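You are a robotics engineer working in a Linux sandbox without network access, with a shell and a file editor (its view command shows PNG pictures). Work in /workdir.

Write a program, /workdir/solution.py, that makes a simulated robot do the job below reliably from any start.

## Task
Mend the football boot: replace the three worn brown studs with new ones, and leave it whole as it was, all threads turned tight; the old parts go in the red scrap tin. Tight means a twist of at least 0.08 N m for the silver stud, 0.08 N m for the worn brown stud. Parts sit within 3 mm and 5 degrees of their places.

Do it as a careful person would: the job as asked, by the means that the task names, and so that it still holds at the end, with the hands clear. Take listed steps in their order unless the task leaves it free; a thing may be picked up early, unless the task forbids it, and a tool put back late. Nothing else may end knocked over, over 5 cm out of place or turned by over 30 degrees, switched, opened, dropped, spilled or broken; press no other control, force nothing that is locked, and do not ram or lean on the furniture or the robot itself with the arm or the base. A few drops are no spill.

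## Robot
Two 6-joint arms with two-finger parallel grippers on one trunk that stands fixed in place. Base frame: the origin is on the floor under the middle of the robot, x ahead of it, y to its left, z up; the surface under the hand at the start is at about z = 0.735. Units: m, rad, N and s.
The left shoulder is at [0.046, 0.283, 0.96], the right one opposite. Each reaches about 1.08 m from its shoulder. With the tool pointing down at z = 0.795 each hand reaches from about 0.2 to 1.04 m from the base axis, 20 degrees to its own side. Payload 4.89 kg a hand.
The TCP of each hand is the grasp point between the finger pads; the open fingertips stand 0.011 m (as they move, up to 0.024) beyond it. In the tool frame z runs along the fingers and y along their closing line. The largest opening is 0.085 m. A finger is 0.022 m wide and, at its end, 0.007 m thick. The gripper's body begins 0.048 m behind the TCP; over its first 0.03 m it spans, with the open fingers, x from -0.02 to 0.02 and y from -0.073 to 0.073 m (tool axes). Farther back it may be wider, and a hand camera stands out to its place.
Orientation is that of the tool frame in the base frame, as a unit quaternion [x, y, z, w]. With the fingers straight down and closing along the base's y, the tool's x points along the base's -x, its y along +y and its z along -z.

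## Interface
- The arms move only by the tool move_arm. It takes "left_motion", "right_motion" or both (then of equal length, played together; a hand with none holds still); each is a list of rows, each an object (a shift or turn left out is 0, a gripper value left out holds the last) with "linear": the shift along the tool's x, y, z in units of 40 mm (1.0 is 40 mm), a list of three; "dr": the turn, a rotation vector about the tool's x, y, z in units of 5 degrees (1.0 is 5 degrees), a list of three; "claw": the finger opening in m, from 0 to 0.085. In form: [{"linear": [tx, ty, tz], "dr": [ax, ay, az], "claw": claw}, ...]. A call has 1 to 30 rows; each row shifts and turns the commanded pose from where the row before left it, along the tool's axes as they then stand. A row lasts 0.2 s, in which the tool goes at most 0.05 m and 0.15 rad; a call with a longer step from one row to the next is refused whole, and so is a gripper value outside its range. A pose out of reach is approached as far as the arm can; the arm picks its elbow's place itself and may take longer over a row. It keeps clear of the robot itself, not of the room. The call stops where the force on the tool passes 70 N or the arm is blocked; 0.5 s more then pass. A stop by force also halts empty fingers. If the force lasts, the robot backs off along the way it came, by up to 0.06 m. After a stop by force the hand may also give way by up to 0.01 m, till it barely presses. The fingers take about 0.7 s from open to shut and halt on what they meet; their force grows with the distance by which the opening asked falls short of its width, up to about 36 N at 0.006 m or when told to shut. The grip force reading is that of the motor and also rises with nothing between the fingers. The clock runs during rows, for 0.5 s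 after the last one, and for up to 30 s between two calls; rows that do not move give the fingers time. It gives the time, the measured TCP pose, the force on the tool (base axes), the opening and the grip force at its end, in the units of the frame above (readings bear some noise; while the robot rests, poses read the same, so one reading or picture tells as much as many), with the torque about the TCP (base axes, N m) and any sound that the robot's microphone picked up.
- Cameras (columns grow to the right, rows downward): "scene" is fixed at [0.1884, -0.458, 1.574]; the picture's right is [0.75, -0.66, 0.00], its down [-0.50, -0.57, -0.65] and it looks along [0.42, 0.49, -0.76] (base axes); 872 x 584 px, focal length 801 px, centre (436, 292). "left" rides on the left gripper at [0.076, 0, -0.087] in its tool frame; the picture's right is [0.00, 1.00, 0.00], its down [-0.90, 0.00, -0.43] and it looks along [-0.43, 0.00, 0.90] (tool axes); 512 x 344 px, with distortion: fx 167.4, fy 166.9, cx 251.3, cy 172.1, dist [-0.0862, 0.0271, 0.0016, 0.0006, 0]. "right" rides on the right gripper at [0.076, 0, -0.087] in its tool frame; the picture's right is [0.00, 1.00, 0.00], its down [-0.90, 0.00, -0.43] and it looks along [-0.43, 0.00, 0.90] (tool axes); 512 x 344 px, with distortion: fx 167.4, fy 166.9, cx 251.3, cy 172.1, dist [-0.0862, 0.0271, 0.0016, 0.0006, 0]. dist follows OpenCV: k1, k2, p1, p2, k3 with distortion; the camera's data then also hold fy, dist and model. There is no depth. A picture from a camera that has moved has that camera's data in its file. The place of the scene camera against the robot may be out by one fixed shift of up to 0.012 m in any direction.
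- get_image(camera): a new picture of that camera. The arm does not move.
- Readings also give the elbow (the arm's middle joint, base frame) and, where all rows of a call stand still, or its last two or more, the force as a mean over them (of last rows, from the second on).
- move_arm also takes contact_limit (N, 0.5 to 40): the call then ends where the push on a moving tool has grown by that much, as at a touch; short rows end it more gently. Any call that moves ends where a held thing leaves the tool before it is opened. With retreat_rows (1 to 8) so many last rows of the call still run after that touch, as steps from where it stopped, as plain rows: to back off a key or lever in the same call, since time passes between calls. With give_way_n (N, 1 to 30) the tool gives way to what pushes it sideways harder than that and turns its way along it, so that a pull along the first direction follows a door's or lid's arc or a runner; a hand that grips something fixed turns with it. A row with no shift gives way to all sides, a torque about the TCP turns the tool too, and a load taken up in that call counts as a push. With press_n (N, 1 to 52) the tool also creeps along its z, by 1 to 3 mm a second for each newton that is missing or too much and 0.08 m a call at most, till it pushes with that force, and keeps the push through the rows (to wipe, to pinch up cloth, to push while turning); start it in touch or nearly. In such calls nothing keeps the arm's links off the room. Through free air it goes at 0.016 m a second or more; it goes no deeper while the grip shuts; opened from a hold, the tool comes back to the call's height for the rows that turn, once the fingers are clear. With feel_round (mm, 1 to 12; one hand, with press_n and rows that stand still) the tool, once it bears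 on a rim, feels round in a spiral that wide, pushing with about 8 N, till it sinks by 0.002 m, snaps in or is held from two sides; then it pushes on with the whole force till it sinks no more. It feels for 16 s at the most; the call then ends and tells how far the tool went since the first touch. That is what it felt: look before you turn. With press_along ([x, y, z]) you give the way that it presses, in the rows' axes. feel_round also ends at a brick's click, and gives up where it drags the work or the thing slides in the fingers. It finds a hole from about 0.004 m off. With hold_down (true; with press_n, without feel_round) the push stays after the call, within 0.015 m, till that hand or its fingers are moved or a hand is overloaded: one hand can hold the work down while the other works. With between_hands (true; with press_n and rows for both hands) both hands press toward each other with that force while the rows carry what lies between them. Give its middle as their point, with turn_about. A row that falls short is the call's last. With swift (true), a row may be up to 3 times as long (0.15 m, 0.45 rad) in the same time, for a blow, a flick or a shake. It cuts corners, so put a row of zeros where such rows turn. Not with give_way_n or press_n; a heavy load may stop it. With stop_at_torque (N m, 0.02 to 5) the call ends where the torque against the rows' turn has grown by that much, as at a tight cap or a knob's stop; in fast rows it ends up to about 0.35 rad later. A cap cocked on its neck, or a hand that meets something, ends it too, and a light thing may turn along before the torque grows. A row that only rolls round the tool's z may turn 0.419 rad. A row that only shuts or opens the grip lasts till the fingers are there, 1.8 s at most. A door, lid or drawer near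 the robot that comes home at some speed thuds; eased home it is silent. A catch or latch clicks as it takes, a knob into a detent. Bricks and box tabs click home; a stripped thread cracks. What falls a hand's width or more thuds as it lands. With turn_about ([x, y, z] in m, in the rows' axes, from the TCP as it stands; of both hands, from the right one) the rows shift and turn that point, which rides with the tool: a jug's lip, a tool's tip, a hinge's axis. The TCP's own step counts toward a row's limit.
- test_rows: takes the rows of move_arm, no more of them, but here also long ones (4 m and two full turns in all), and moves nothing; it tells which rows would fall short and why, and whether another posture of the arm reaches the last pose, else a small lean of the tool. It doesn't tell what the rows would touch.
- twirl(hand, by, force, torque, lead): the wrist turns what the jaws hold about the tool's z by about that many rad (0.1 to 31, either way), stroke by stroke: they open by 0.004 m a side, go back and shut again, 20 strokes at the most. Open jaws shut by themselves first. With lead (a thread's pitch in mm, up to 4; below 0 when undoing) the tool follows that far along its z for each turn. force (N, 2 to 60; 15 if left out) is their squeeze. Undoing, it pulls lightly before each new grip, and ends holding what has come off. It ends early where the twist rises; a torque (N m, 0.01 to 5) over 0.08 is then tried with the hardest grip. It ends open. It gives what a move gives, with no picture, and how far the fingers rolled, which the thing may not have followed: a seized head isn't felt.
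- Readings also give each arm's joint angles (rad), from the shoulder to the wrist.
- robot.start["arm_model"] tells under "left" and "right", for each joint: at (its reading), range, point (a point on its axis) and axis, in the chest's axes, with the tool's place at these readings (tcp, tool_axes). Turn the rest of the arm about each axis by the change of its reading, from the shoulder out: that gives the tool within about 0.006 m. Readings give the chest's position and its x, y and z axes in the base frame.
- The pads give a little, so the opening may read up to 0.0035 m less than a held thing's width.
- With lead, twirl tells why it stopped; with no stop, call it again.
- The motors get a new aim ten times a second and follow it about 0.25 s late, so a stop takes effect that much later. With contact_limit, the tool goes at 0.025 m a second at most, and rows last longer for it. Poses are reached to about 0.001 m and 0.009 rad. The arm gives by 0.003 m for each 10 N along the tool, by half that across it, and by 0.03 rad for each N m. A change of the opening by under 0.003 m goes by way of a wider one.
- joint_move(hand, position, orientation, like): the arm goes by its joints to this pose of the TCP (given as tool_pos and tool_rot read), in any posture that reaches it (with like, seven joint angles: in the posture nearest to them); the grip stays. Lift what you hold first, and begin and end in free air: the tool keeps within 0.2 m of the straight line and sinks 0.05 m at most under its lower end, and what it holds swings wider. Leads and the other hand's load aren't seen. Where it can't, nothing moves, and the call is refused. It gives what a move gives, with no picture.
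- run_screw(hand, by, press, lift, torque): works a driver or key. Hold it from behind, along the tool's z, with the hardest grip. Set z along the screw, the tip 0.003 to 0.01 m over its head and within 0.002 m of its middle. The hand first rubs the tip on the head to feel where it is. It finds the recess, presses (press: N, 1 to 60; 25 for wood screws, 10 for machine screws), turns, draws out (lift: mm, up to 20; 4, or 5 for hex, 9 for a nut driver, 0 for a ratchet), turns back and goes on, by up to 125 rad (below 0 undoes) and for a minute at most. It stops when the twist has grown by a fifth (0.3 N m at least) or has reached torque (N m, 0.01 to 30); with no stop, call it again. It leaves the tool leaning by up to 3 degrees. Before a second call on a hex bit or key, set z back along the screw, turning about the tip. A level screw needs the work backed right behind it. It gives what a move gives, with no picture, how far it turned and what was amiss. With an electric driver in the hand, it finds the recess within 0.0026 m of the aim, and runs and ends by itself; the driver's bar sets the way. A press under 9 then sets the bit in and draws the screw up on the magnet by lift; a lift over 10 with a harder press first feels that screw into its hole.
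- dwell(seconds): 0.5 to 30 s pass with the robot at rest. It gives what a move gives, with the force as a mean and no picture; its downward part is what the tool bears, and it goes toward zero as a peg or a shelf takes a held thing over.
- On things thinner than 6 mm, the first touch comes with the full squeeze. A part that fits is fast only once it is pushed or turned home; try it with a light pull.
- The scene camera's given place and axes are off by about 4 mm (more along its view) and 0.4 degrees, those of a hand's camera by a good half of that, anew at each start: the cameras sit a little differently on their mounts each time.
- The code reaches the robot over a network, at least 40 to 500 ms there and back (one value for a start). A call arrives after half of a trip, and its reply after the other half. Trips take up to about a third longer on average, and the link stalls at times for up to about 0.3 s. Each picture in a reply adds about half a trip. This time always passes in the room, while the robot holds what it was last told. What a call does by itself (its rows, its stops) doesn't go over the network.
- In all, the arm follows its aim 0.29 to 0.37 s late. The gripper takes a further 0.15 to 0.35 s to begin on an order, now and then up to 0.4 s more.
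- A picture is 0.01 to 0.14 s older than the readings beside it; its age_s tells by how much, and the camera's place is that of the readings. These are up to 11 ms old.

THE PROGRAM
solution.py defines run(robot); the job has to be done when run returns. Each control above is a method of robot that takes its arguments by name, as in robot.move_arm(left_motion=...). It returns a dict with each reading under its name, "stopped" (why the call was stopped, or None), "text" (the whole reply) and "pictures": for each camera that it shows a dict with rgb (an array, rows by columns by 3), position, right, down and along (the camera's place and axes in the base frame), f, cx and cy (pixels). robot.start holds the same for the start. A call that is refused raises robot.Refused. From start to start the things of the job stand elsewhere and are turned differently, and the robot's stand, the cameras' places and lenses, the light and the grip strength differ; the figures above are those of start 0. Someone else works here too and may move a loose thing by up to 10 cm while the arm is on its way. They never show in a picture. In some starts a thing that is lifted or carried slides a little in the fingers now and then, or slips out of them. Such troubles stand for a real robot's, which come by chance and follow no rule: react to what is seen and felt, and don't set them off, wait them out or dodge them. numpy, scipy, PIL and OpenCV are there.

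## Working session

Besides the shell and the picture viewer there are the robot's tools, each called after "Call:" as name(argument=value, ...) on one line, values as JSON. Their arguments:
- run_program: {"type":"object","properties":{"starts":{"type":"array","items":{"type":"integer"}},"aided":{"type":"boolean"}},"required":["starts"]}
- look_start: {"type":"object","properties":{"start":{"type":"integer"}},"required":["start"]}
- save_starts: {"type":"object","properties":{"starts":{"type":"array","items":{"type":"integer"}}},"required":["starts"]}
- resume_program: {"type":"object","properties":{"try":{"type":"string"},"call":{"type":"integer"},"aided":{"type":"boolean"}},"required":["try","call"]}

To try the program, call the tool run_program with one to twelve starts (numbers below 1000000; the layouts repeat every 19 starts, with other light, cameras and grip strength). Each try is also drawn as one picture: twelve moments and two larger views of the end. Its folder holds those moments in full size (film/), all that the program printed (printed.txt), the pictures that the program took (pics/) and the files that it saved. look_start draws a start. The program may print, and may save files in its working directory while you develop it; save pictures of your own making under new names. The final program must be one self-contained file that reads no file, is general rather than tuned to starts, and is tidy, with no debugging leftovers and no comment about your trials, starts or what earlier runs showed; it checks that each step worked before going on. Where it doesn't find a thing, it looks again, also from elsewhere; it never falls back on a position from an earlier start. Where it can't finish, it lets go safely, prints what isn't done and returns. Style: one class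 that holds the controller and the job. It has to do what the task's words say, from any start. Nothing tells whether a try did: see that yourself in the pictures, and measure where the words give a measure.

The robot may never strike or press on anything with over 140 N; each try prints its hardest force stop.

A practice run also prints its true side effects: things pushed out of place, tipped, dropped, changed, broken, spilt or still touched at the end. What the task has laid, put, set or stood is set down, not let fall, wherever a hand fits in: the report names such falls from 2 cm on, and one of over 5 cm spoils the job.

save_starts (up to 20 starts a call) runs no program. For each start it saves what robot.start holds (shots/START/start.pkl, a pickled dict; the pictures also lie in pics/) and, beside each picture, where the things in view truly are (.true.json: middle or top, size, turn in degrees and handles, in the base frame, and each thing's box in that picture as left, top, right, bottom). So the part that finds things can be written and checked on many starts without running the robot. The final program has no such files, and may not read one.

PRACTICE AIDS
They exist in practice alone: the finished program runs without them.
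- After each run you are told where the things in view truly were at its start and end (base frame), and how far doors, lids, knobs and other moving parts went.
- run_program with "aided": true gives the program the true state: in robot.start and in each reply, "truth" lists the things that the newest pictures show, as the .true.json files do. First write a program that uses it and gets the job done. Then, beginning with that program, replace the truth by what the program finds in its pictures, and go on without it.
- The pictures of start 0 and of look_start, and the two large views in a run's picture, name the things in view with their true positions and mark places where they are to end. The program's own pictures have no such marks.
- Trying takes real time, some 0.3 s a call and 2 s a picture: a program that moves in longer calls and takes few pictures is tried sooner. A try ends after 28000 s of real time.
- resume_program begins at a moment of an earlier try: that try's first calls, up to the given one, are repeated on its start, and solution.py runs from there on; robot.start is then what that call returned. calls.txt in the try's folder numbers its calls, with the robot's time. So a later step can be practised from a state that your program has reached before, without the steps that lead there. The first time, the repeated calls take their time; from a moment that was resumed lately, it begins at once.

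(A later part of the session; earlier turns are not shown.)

View /workdir/dev/sheet1.png

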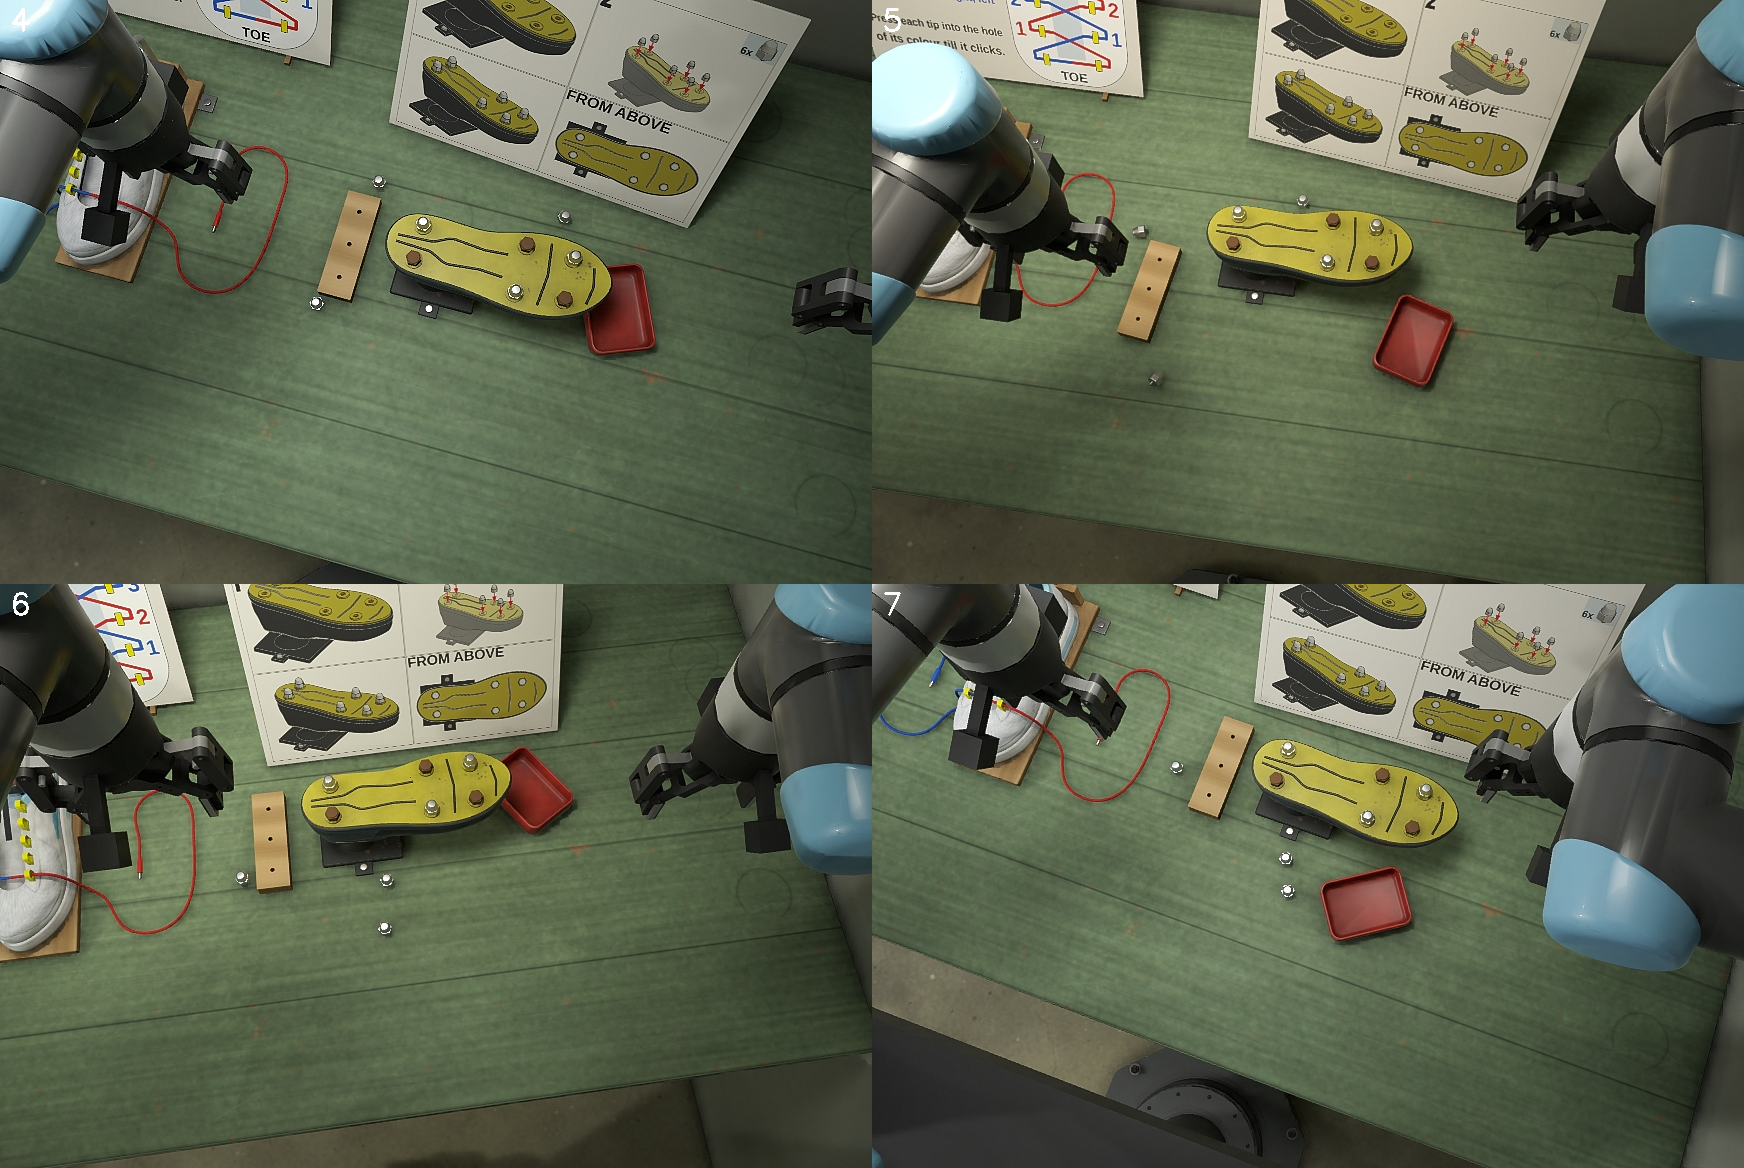

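View /workdir/dev/sheet3.png

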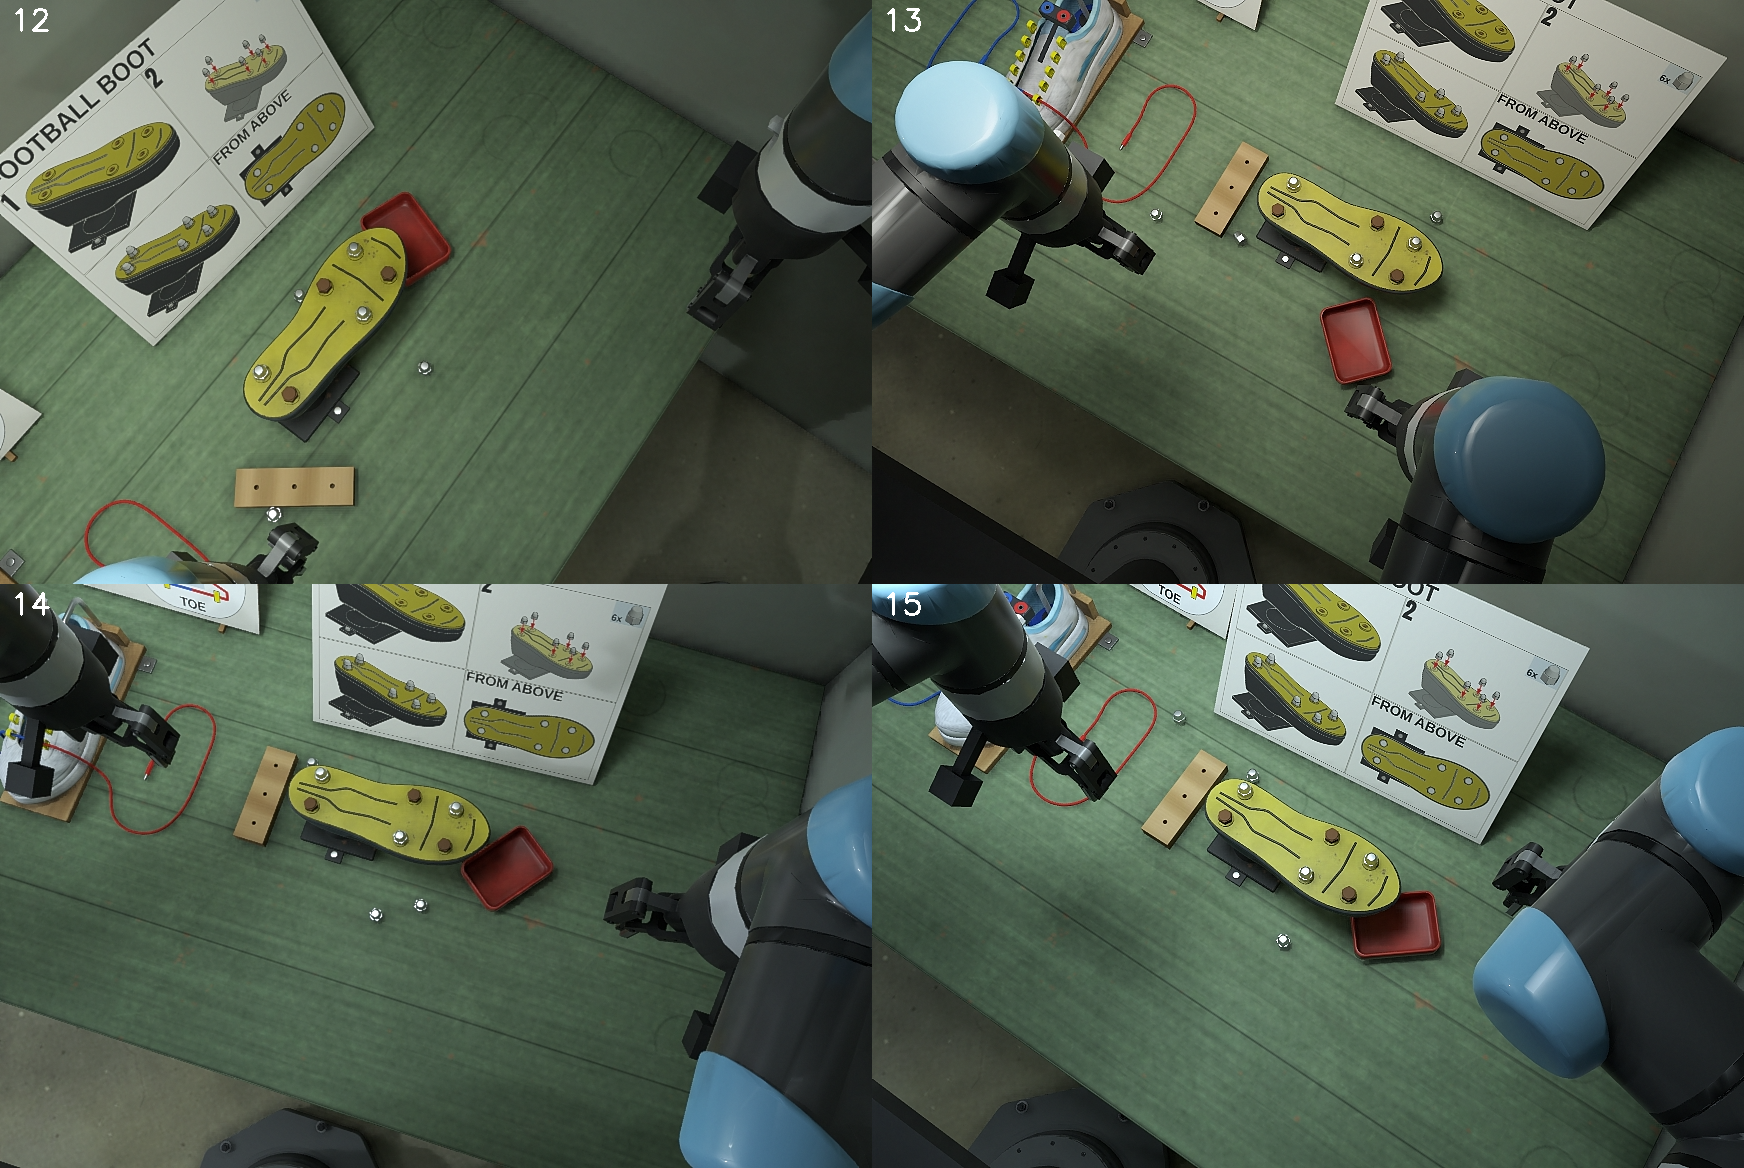

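```bash
cd /workdir && cat > dev/zoom.py <<'E'
import cv2, numpy as np, json, pickle
tiles=[]
for s in [0,5,13,11,9,7]:
    im=cv2.imread(f'shots/{s}/pics/000_scene.png')
    row=[]
    for t in json.load(open(f'shots/{s}/pics/000_scene.true.json'))['things']:
        if 'stud' in t['name'] and 'holder' not in t['name'] and 'box' in t:
            b=t['box']; cx=(b[0]+b[2])//2; cy=(b[1]+b[3])//2
            c=cv2.resize(im[cy-16:cy+16,cx-16:cx+16],None,fx=6,fy=6,interpolation=cv2.INTER_CUBIC)
            cv2.putText(c,f"{s} z{t['centre'][2]} t{t['tilt']}",(2,14),0,.45,(255,255,255),1)
            row.append((t['centre'][2],c))
    row=[c for _,c in sorted(row,key=lambda a:a[0])]
    while len(row)<9: row.append(np.zeros_like(row[0]))
    tiles.append(np.hstack(row))
cv2.imwrite('dev/zoom.png',np.vstack(tiles))
im=cv2.imread('shots/13/pics/000_scene.png')
cv2.imwrite('dev/zoom2.png',cv2.resize(im[20:240,460:860],None,fx=4,fy=4,interpolation=cv2.INTER_CUBIC))
E
python3 dev/zoom.py; python3 -c "
import json
for s in (5,13):
  for t in json.load(open(f'/workdir/shots/{s}/pics/000_scene.true.json'))['things']:
    if 'silver' in t['name']: print(t)
"
```

```text
{'name': 'silver stud', 'centre': [0.49, 0.085, 0.743], 'size': [0.018, 0.016, 0.022], 'yaw': -115.0, 'tilt': 108, 'foot_top_z': [0.732, 0.755], 'box': [276, 371, 292, 387]}
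{'name': 'silver stud', 'centre': [0.699, -0.002, 0.853], 'size': [0.018, 0.016, 0.022], 'yaw': -90.0, 'tilt': 0, 'foot_top_z': [0.842, 0.864], 'box': [359, 206, 374, 221]}
{'name': 'silver stud', 'centre': [0.649, -0.124, 0.853], 'size': [0.018, 0.016, 0.022], 'yaw': -90.0, 'tilt': 0, 'foot_top_z': [0.842, 0.864], 'box': [448, 254, 463, 269]}
{'name': 'silver stud', 'centre': [0.778, -0.074, 0.746], 'size': [0.018, 0.016, 0.022], 'yaw': 32.0, 'tilt': 0, 'foot_top_z': [0.735, 0.757], 'box': [425, 194, 437, 208]}
{'name': 'silver stud', 'centre': [0.699, 0.15, 0.743], 'size': [0.018, 0.016, 0.022], 'yaw': -164.0, 'tilt': 90, 'foot_top_z': [0.731, 0.755], 'box': [261, 225, 277, 237]}
{'name': 'silver stud', 'centre': [0.706, -0.18, 0.853], 'size': [0.018, 0.016, 0.022], 'yaw': -90.0, 'tilt': 0, 'foot_top_z': [0.842, 0.864], 'box': [497, 219, 512, 234]}
{'name': 'silver stud', 'centre': [0.64, 0.219, 0.746], 'size': [0.018, 0.016, 0.022], 'yaw': -112.0, 'tilt': 0, 'foot_top_z': [0.735, 0.757], 'box': [278, 209, 291, 221]}
{'name': 'silver stud', 'centre': [0.749, 0.048, 0.853], 'size': [0.018, 0.016, 0.022], 'yaw': -90.0, 'tilt': 0, 'foot_top_z': [0.842, 0.864], 'box': [416, 176, 428, 191]}
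{'name': 'silver stud', 'centre': [0.699, -0.074, 0.853], 'size': [0.018, 0.016, 0.022], 'yaw': -90.0, 'tilt': 0, 'foot_top_z': [0.842, 0.864], 'box': [478, 252, 491, 267]}
{'name': 'silver stud', 'centre': [0.67, 0.094, 0.743], 'size': [0.018, 0.016, 0.022], 'yaw': 156.0, 'tilt': 90, 'foot_top_z': [0.735, 0.751], 'box': [361, 231, 376, 245]}
{'name': 'silver stud', 'centre': [0.839, -0.14, 0.746], 'size': [0.018, 0.016, 0.022], 'yaw': -7.0, 'tilt': 0, 'foot_top_z': [0.735, 0.757], 'box': [558, 211, 571, 223]}
{'name': 'silver stud', 'centre': [0.756, -0.13, 0.853], 'size': [0.018, 0.016, 0.022], 'yaw': -90.0, 'tilt': 0, 'foot_top_z': [0.842, 0.864], 'box': [536, 236, 550, 251]}
```

View /workdir/dev/zoom.png

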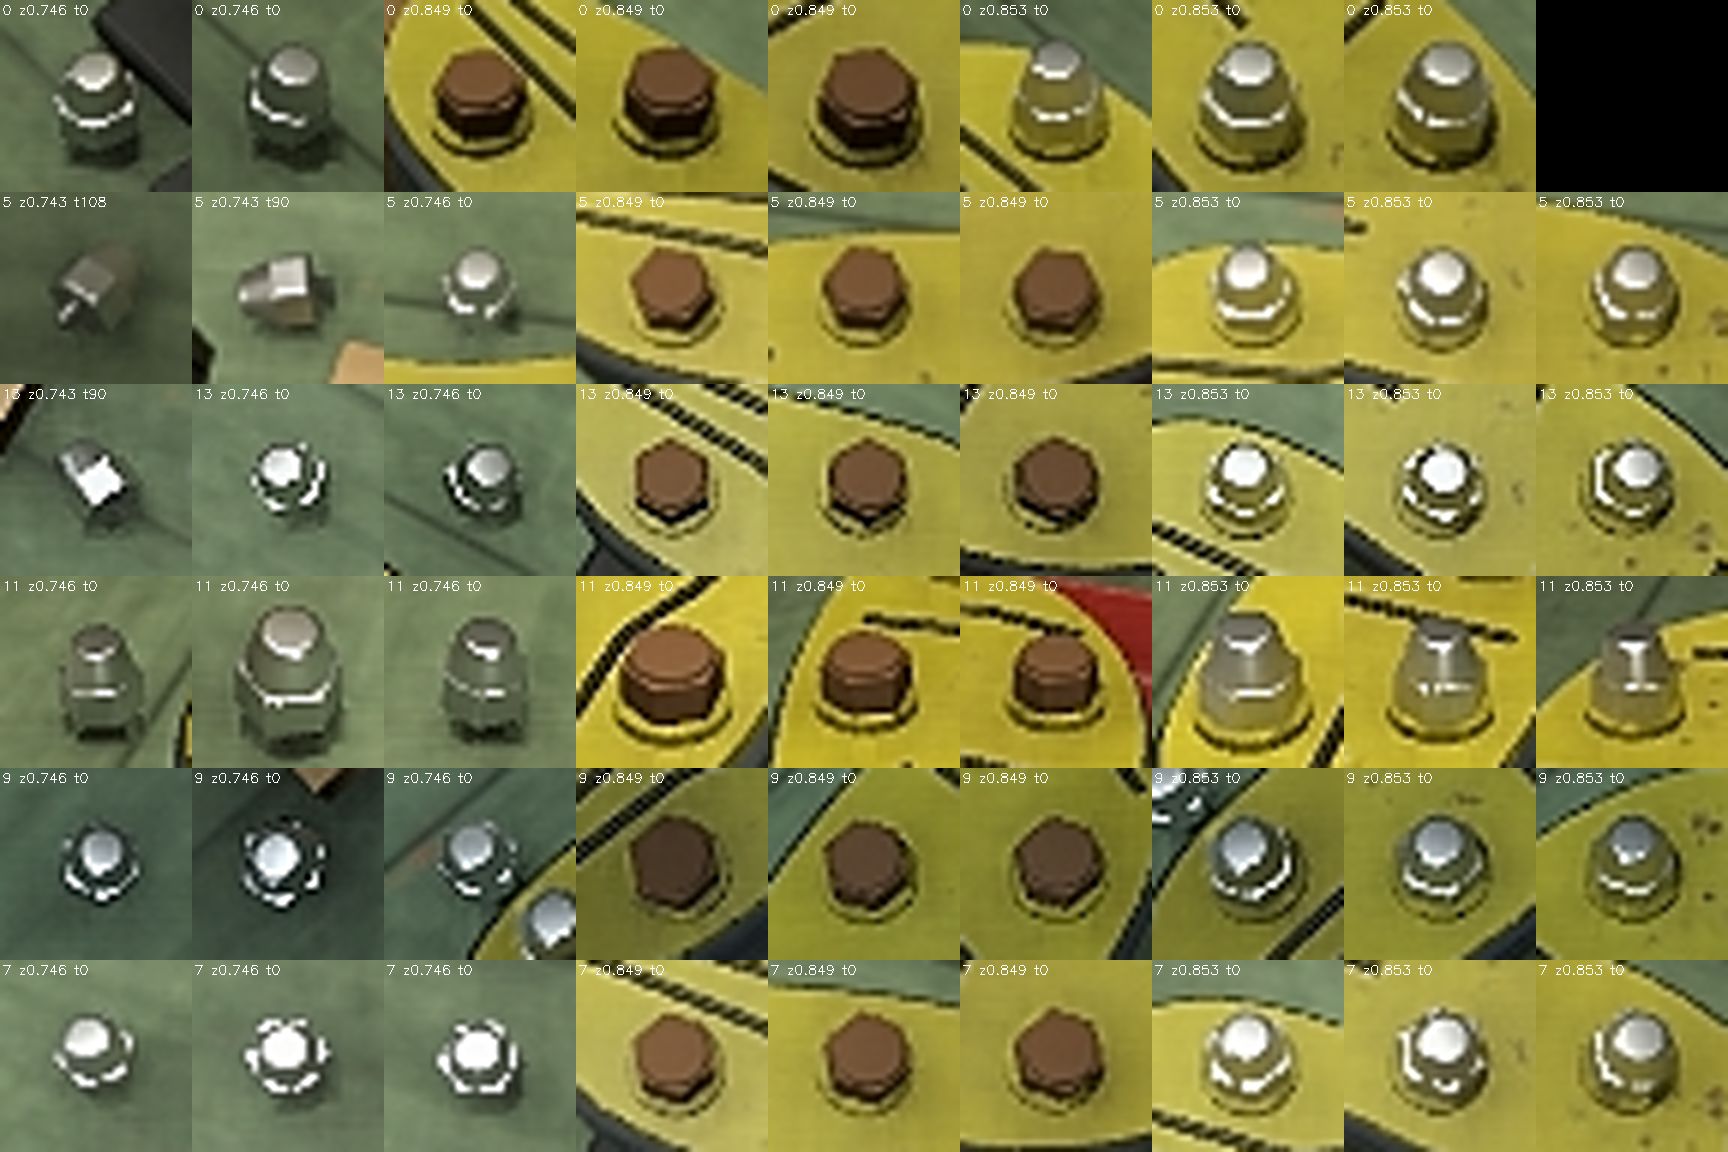

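View /workdir/dev/zoom2.png

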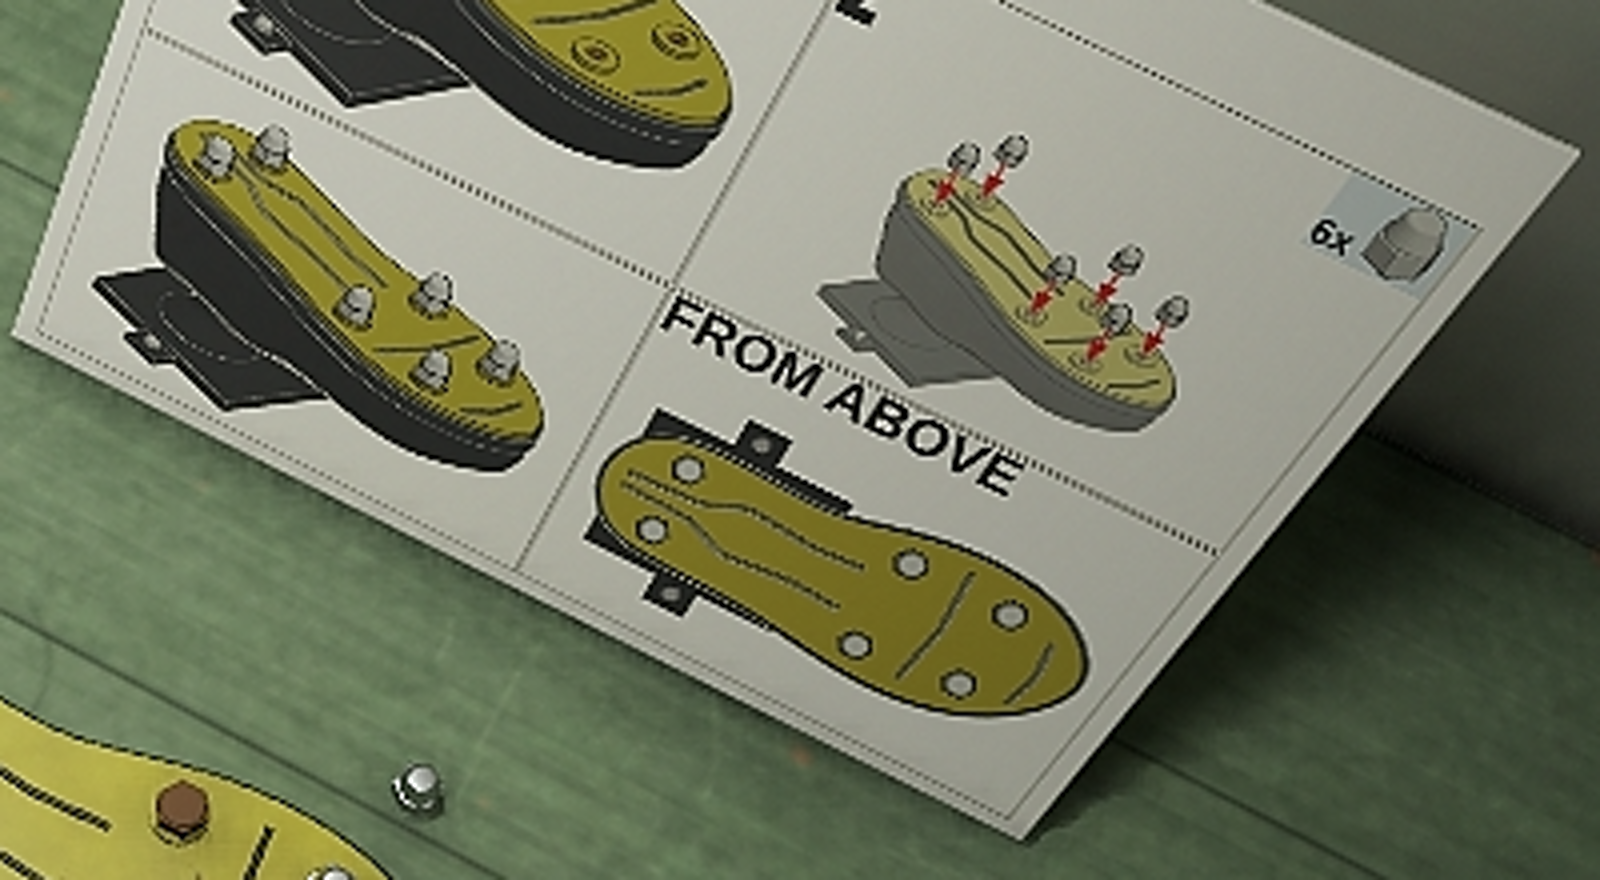

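View /workdir/dev/sheet2.png

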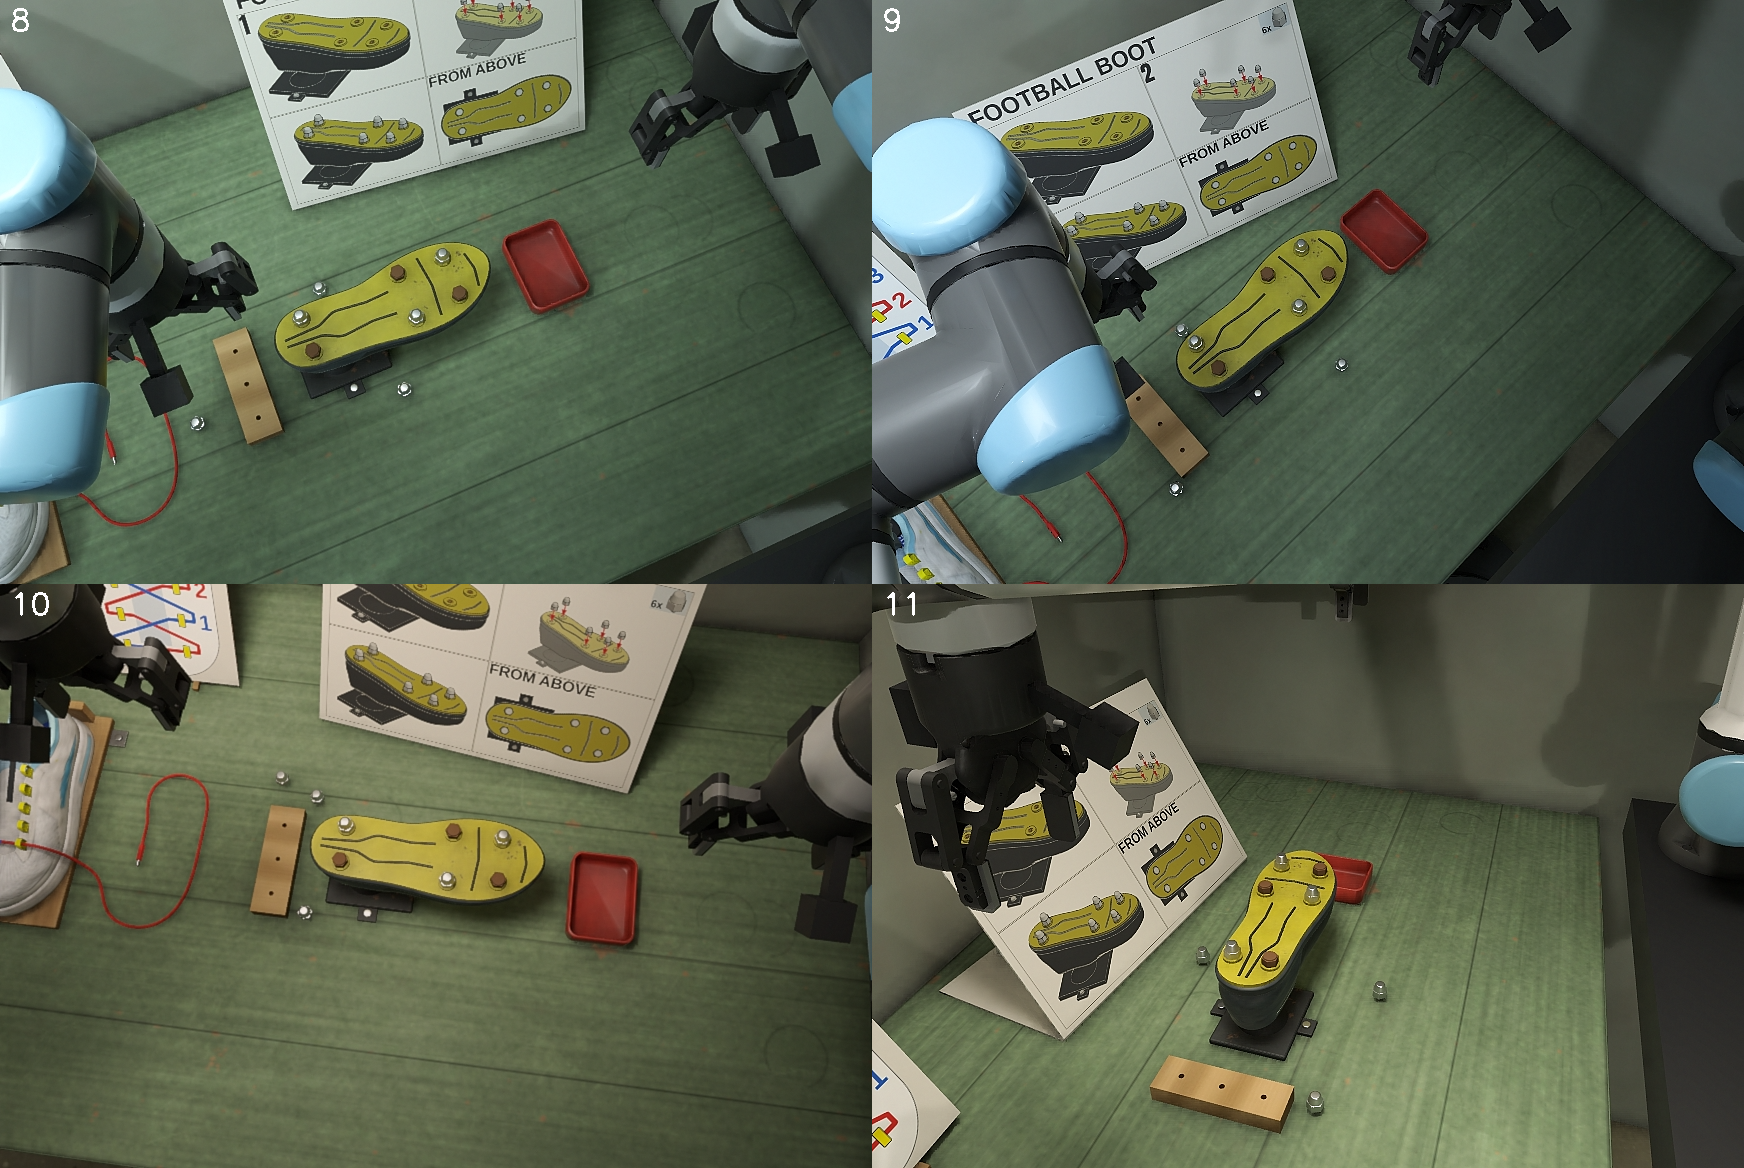

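View /workdir/dev/sheet4.png

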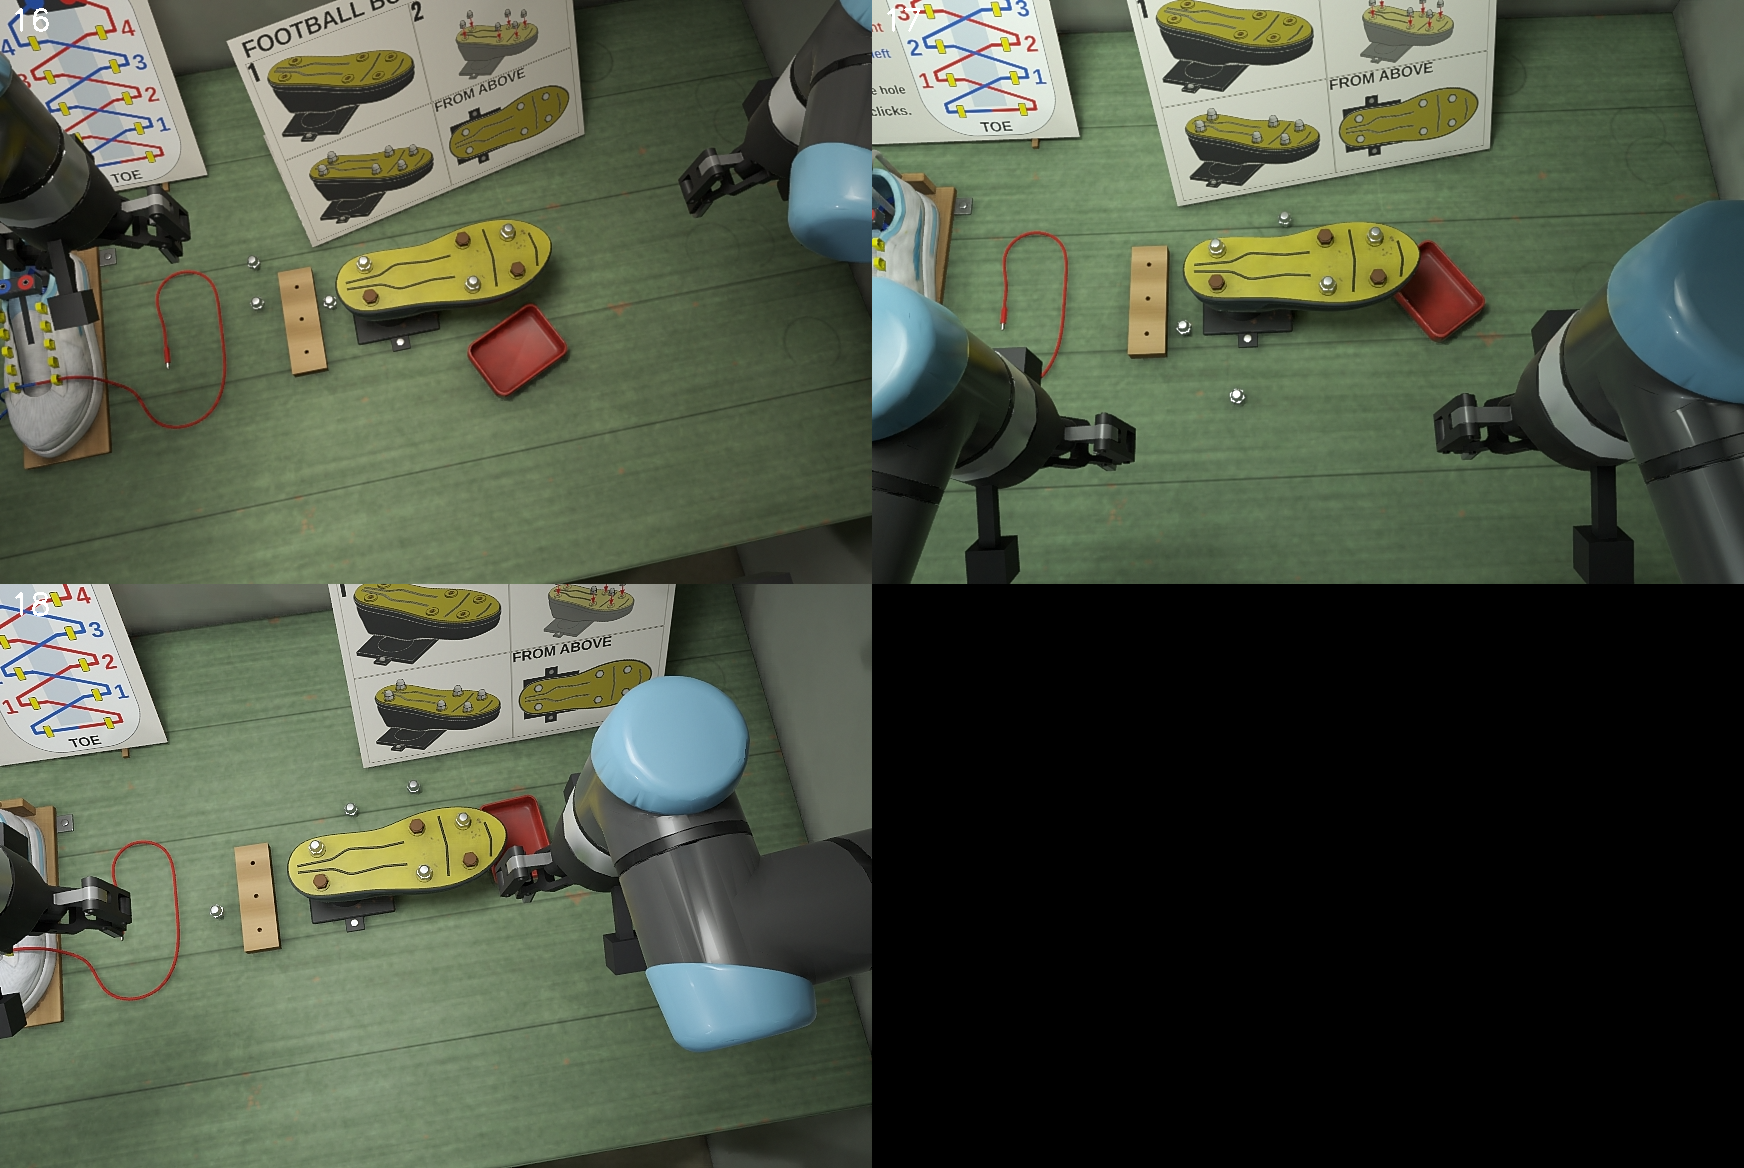

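```bash
cd /workdir && cat > dev/lib.py <<'E'
import numpy as np, cv2, pickle, time, os
from scipy.spatial.transform import Rotation as Rot
np.set_printoptions(precision=4, suppress=True, linewidth=160)
DOWN=np.diag([-1.,1,-1])
def Rz(a): return Rot.from_rotvec([0,0,a]).as_matrix()
def Ry(a): return Rot.from_rotvec([0,a,0]).as_matrix()
def Rx(a): return Rot.from_rotvec([a,0,0]).as_matrix()
class B:
    def __init__(s,robot):
        s.robot=robot; s.r=dict(robot.start); s.n=0; s.truth=robot.start.get('truth')
    def upd(s,r,tag='',h=None,full=False):
        s.r.update(r); s.last=r
        if r.get('truth'): s.truth=r['truth']
        if full: print('--',tag,r['text'])
        elif h:
            R=s.pose(h)[1]
            print('--',tag,'t',r.get('time'),'p',r.get(h+'_tool_pos'),'rv',np.degrees(Rot.from_matrix(R@DOWN.T).as_rotvec()).round(2),'F',r.get(h+'_wrist_force'),'M',r.get(h+'_moment'),'gap',r.get(h+'_finger_gap'),r.get(h+'_grip_force'),'stop',r['stopped'], [l for l in r['text'].split('\n') if not l.startswith(('left_','right_','chest','time','pictures'))])
        return r
    def pose(s,h): return np.array(s.r[h+'_tool_pos']),Rot.from_quat(s.r[h+'_tool_rot']).as_matrix()
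    def rows(s,p0,R0,p1,R1,step=0.04,turn=0.13,claw=None):
        rv=Rot.from_matrix(R0.T@R1).as_rotvec(); d=np.array(p1)-p0
        n=max(1,int(np.ceil(np.linalg.norm(d)/step)),int(np.ceil(np.linalg.norm(rv)/turn)))
        out=[];R=R0
        for i in range(n):
            row={'linear':[float(x) for x in R.T@d/n/0.04],'dr':[float(x) for x in np.degrees(rv/n)/5]}
            if claw is not None: row['claw']=claw
            out.append(row); R=R@Rot.from_rotvec(rv/n).as_matrix()
        return out
    def go(s,h,p,R=None,step=0.04,claw=None,tag='go',**kw):
        p0,R0=s.pose(h)
        if R is None: R=R0
        rows=s.rows(p0,R0,p,R,step,claw=claw)
        for i in range(0,len(rows),30):
            r=s.upd(s.robot.move_arm(**{h+'_motion':rows[i:i+30]},**kw),tag,h)
        return r
    def claw(s,h,c,n=1): return s.upd(s.robot.move_arm(**{h+'_motion':[{'claw':c}]*n}),'claw',h)
    def pic(s,h,name):
        r=s.robot.get_image(camera=h); s.upd(r)
        p=r['pictures'][h]
        pickle.dump({'pic':dict(p),'r':{k:v for k,v in s.r.items() if k!='pictures'}},open(f'{name}.pkl','wb'))
        cv2.imwrite(f'{name}.png',p['rgb'][:,:,::-1])
        return p
    def things(s,name):
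        t=s.truth
        if isinstance(t,dict): t=t.get('things',t)
        return [x for x in t if x['name']==name]
E
cat > dev/e1.py <<'E'
def run(robot):
    b=B(robot); h='right'
    print(type(robot), [x for x in dir(robot) if not x.startswith('_')], os.getcwd())
    print(b.truth)
    st=sorted(b.things('worn brown stud'),key=lambda t:t['centre'][1])[0]['centre']
    t=time.time()
    r=b.go(h,[st[0],st[1],0.98],DOWN,claw=0.03); print(time.time()-t, r.keys(), list(r['pictures'].keys())); print(r['text'])
    b.pic(h,'a0')
    b.go(h,[st[0],st[1],0.90],DOWN); b.pic(h,'a1')
    b.go(h,[st[0],st[1],0.874],Rz(np.pi/2)@DOWN,step=0.01,contact_limit=5); b.pic(h,'a2')
    b.go(h,[st[0],st[1],0.86],step=0.002,contact_limit=3)
    p,R=b.pose(h)
    b.go(h,p+[0,0,0.003]); 
    b.claw(h,0.0); b.pic(h,'a3')
    t=time.time()
    b.upd(robot.twirl(hand=h,by=-6.28,force=36,lead=-1.0),'tw',h,full=True); print(time.time()-t)
    b.pic(h,'a4'); print(b.things('worn brown stud'))
E
cat dev/lib.py dev/e1.py > solution.py
```

```text
(no output)
```

Call:
run_program(starts=[0], aided=true)

```text
start 0: the program ran to its end; ended at 57 s after 12 calls; force stops 0; side effects: none; picture: runs/003_start0/film.png
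truly, at the start (base frame, m): silver stud middle [0.519, 0.054, 0.746], turned -129.0 degrees; silver stud middle [0.599, 0.048, 0.853], turned -90.0 degrees; silver stud middle [0.549, -0.074, 0.853], turned -90.0 degrees; silver stud middle [0.599, 0.106, 0.746], turned -164.0 degrees; silver stud middle [0.669, -0.163, 0.746], turned -68.0 degrees; silver stud middle [0.606, -0.13, 0.853], turned -90.0 degrees; worn brown stud middle [0.557, 0.048, 0.849], turned -90.0 degrees; worn brown stud middle [0.607, -0.074, 0.849], turned -90.0 degrees; worn brown stud middle [0.556, -0.13, 0.849], turned -90.0 degrees; scrap tin top [0.578, -0.263, 0.739], turned -90.0 degrees; stud holder middle [0.578, 0.142, 0.745], turned -90.0 degrees; red lace middle [0.57, 0.312, 0.745]; red lace tip middle [0.565, 0.322, 0.738], turned -91.0 degrees; red scrap tin middle [0.578, -0.263, 0.749], turned -90.0 degrees; lacing chart middle [0.888, 0.452, 0.87], turned -90.0 degrees; leaflet middle [0.841, -0.08, 0.868], turned -100.0 degrees
truly, at the end (base frame, m): silver stud middle [0.519, 0.054, 0.746], turned -129.0 degrees; silver stud middle [0.599, 0.048, 0.853], turned -90.0 degrees; silver stud middle [0.549, -0.074, 0.853], turned -90.0 degrees; silver stud middle [0.599, 0.106, 0.746], turned -164.0 degrees; silver stud middle [0.669, -0.163, 0.746], turned -68.0 degrees; silver stud middle [0.606, -0.13, 0.853], turned -90.0 degrees; worn brown stud middle [0.557, 0.048, 0.849], turned -90.0 degrees; worn brown stud middle [0.607, -0.074, 0.849], turned -90.0 degrees; worn brown stud middle [0.556, -0.13, 0.85], turned -90.0 degrees; scrap tin top [0.578, -0.263, 0.739], turned -90.0 degrees; red scrap tin middle [0.578, -0.263, 0.749], turned -90.0 degrees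; leaflet middle [0.841, -0.08, 0.868], turned -100.0 degrees; stud holder middle [0.578, 0.142, 0.745], turned -90.0 degrees; red lace middle [0.57, 0.312, 0.745]; red lace tip middle [0.565, 0.322, 0.738], turned -91.0 degrees; lacing chart middle [0.888, 0.452, 0.87], turned -90.0 degrees
3 0.1 stop None ["right joints allow a turn about the tool's z of: [2.618, -3.316]"]
-- go t 8.2 p [0.5566, -0.1297, 0.8734] rv [-0.13 -0.25 89.84] F [-0.2, 0.4, 0.5] M [-0.01, -0.02, -0.01] gap 0.03 0.0 stop None ["right joints allow a turn about the tool's z of: [4.189, -1.745]"]
-- go t 10.4 p [0.5566, -0.1299, 0.8675] rv [ 0.   -0.13 89.84] F [0.9, -0.2, 0.1] M [0.03, -0.01, 0.0] gap 0.0307 0.1 stop stopped in row 6 (right hand): the force on the tool changed by as much as was asked; the commanded pose now lies on the row's line, as far along as the tool got ["right joints allow a turn about the tool's z of: [4.189, -1.745]", "stopped in row 6 (right hand): the force on the tool changed by as much as was asked; the commanded pose now lies on the row's line, as far along as the tool got"]
-- go t 11.6 p [0.5566, -0.1299, 0.8707] rv [-0.13 -0.25 89.84] F [-0.7, -0.6, -0.4] M [0.0, 0.05, 0.02] gap 0.0307 0.0 stop None ["right joints allow a turn about the tool's z of: [4.189, -1.745]"]
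-- claw t 13.1 p [0.556, -0.1297, 0.8715] rv [ 0.   -0.13 89.92] F [-2.9, -0.5, 2.6] M [0.0, 0.04, 0.0] gap 0.0156 35.8 stop None ["right joints allow a turn about the tool's z of: [4.189, -1.745]"]
-- tw time: 56.8
left_tool_pos: [0.6401, 0.2256, 1.0438]
left_tool_rot: [0.0, 1.0, 0.0, 0.0]
left_wrist_force: [-0.6, 0.2, -0.1]
left_mean force: [0.1, -0.04, -0.08]
left_moment: [0.01, 0.02, 0.01]
left_finger_gap: 0.0851
left_grip_force: 0.1
left_joint angles: [0.103, 0.272, 0.0, 1.515, 1.785, 1.571, 0.103]
left_elbow: [0.1757, 0.4017, 1.3709]
right_tool_pos: [0.556, -0.1297, 0.873]
right_tool_rot: [0.709, -0.705, -0.001, -0.002]
right_wrist_force: [-0.3, 0.0, 1.5]
right_mean force: [0.01, 0.0, -0.07]
right_moment: [0.01, -0.02, 0.03]
right_finger_gap: 0.0249
right_grip_force: 0.0
right_joint angles: [0.293, 0.361, 0.0, 1.878, 2.241, 1.567, -1.283]
right_elbow: [0.2007, -0.3692, 1.3608]
chest position: [0.0001, 0.0001, 0.9601]
chest axes: [[1.0, 0.0, 0.0], [0.0, 1.0, 0.0], [0.0, 0.0, 1.0]]
fingers rolled: -6.283
strokes: 4
59.23045873641968
[{'name': 'worn brown stud', 'centre': [0.557, 0.048, 0.849], 'size': [0.018, 0.016, 0.016], 'yaw': -90.0, 'tilt': 0, 'foot_top_z': [0.842, 0.857]}, {'name': 'worn brown stud', 'centre': [0.607, -0.074, 0.849], 'size': [0.018, 0.016, 0.016], 'yaw': -90.0, 'tilt': 0, 'foot_top_z': [0.842, 0.857]}, {'name': 'worn brown stud', 'centre': [0.556, -0.13, 0.85], 'size': [0.018, 0.016, 0.016], 'yaw': -90.0, 'tilt': 0, 'foot_top_z': [0.842, 0.858]}]
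```

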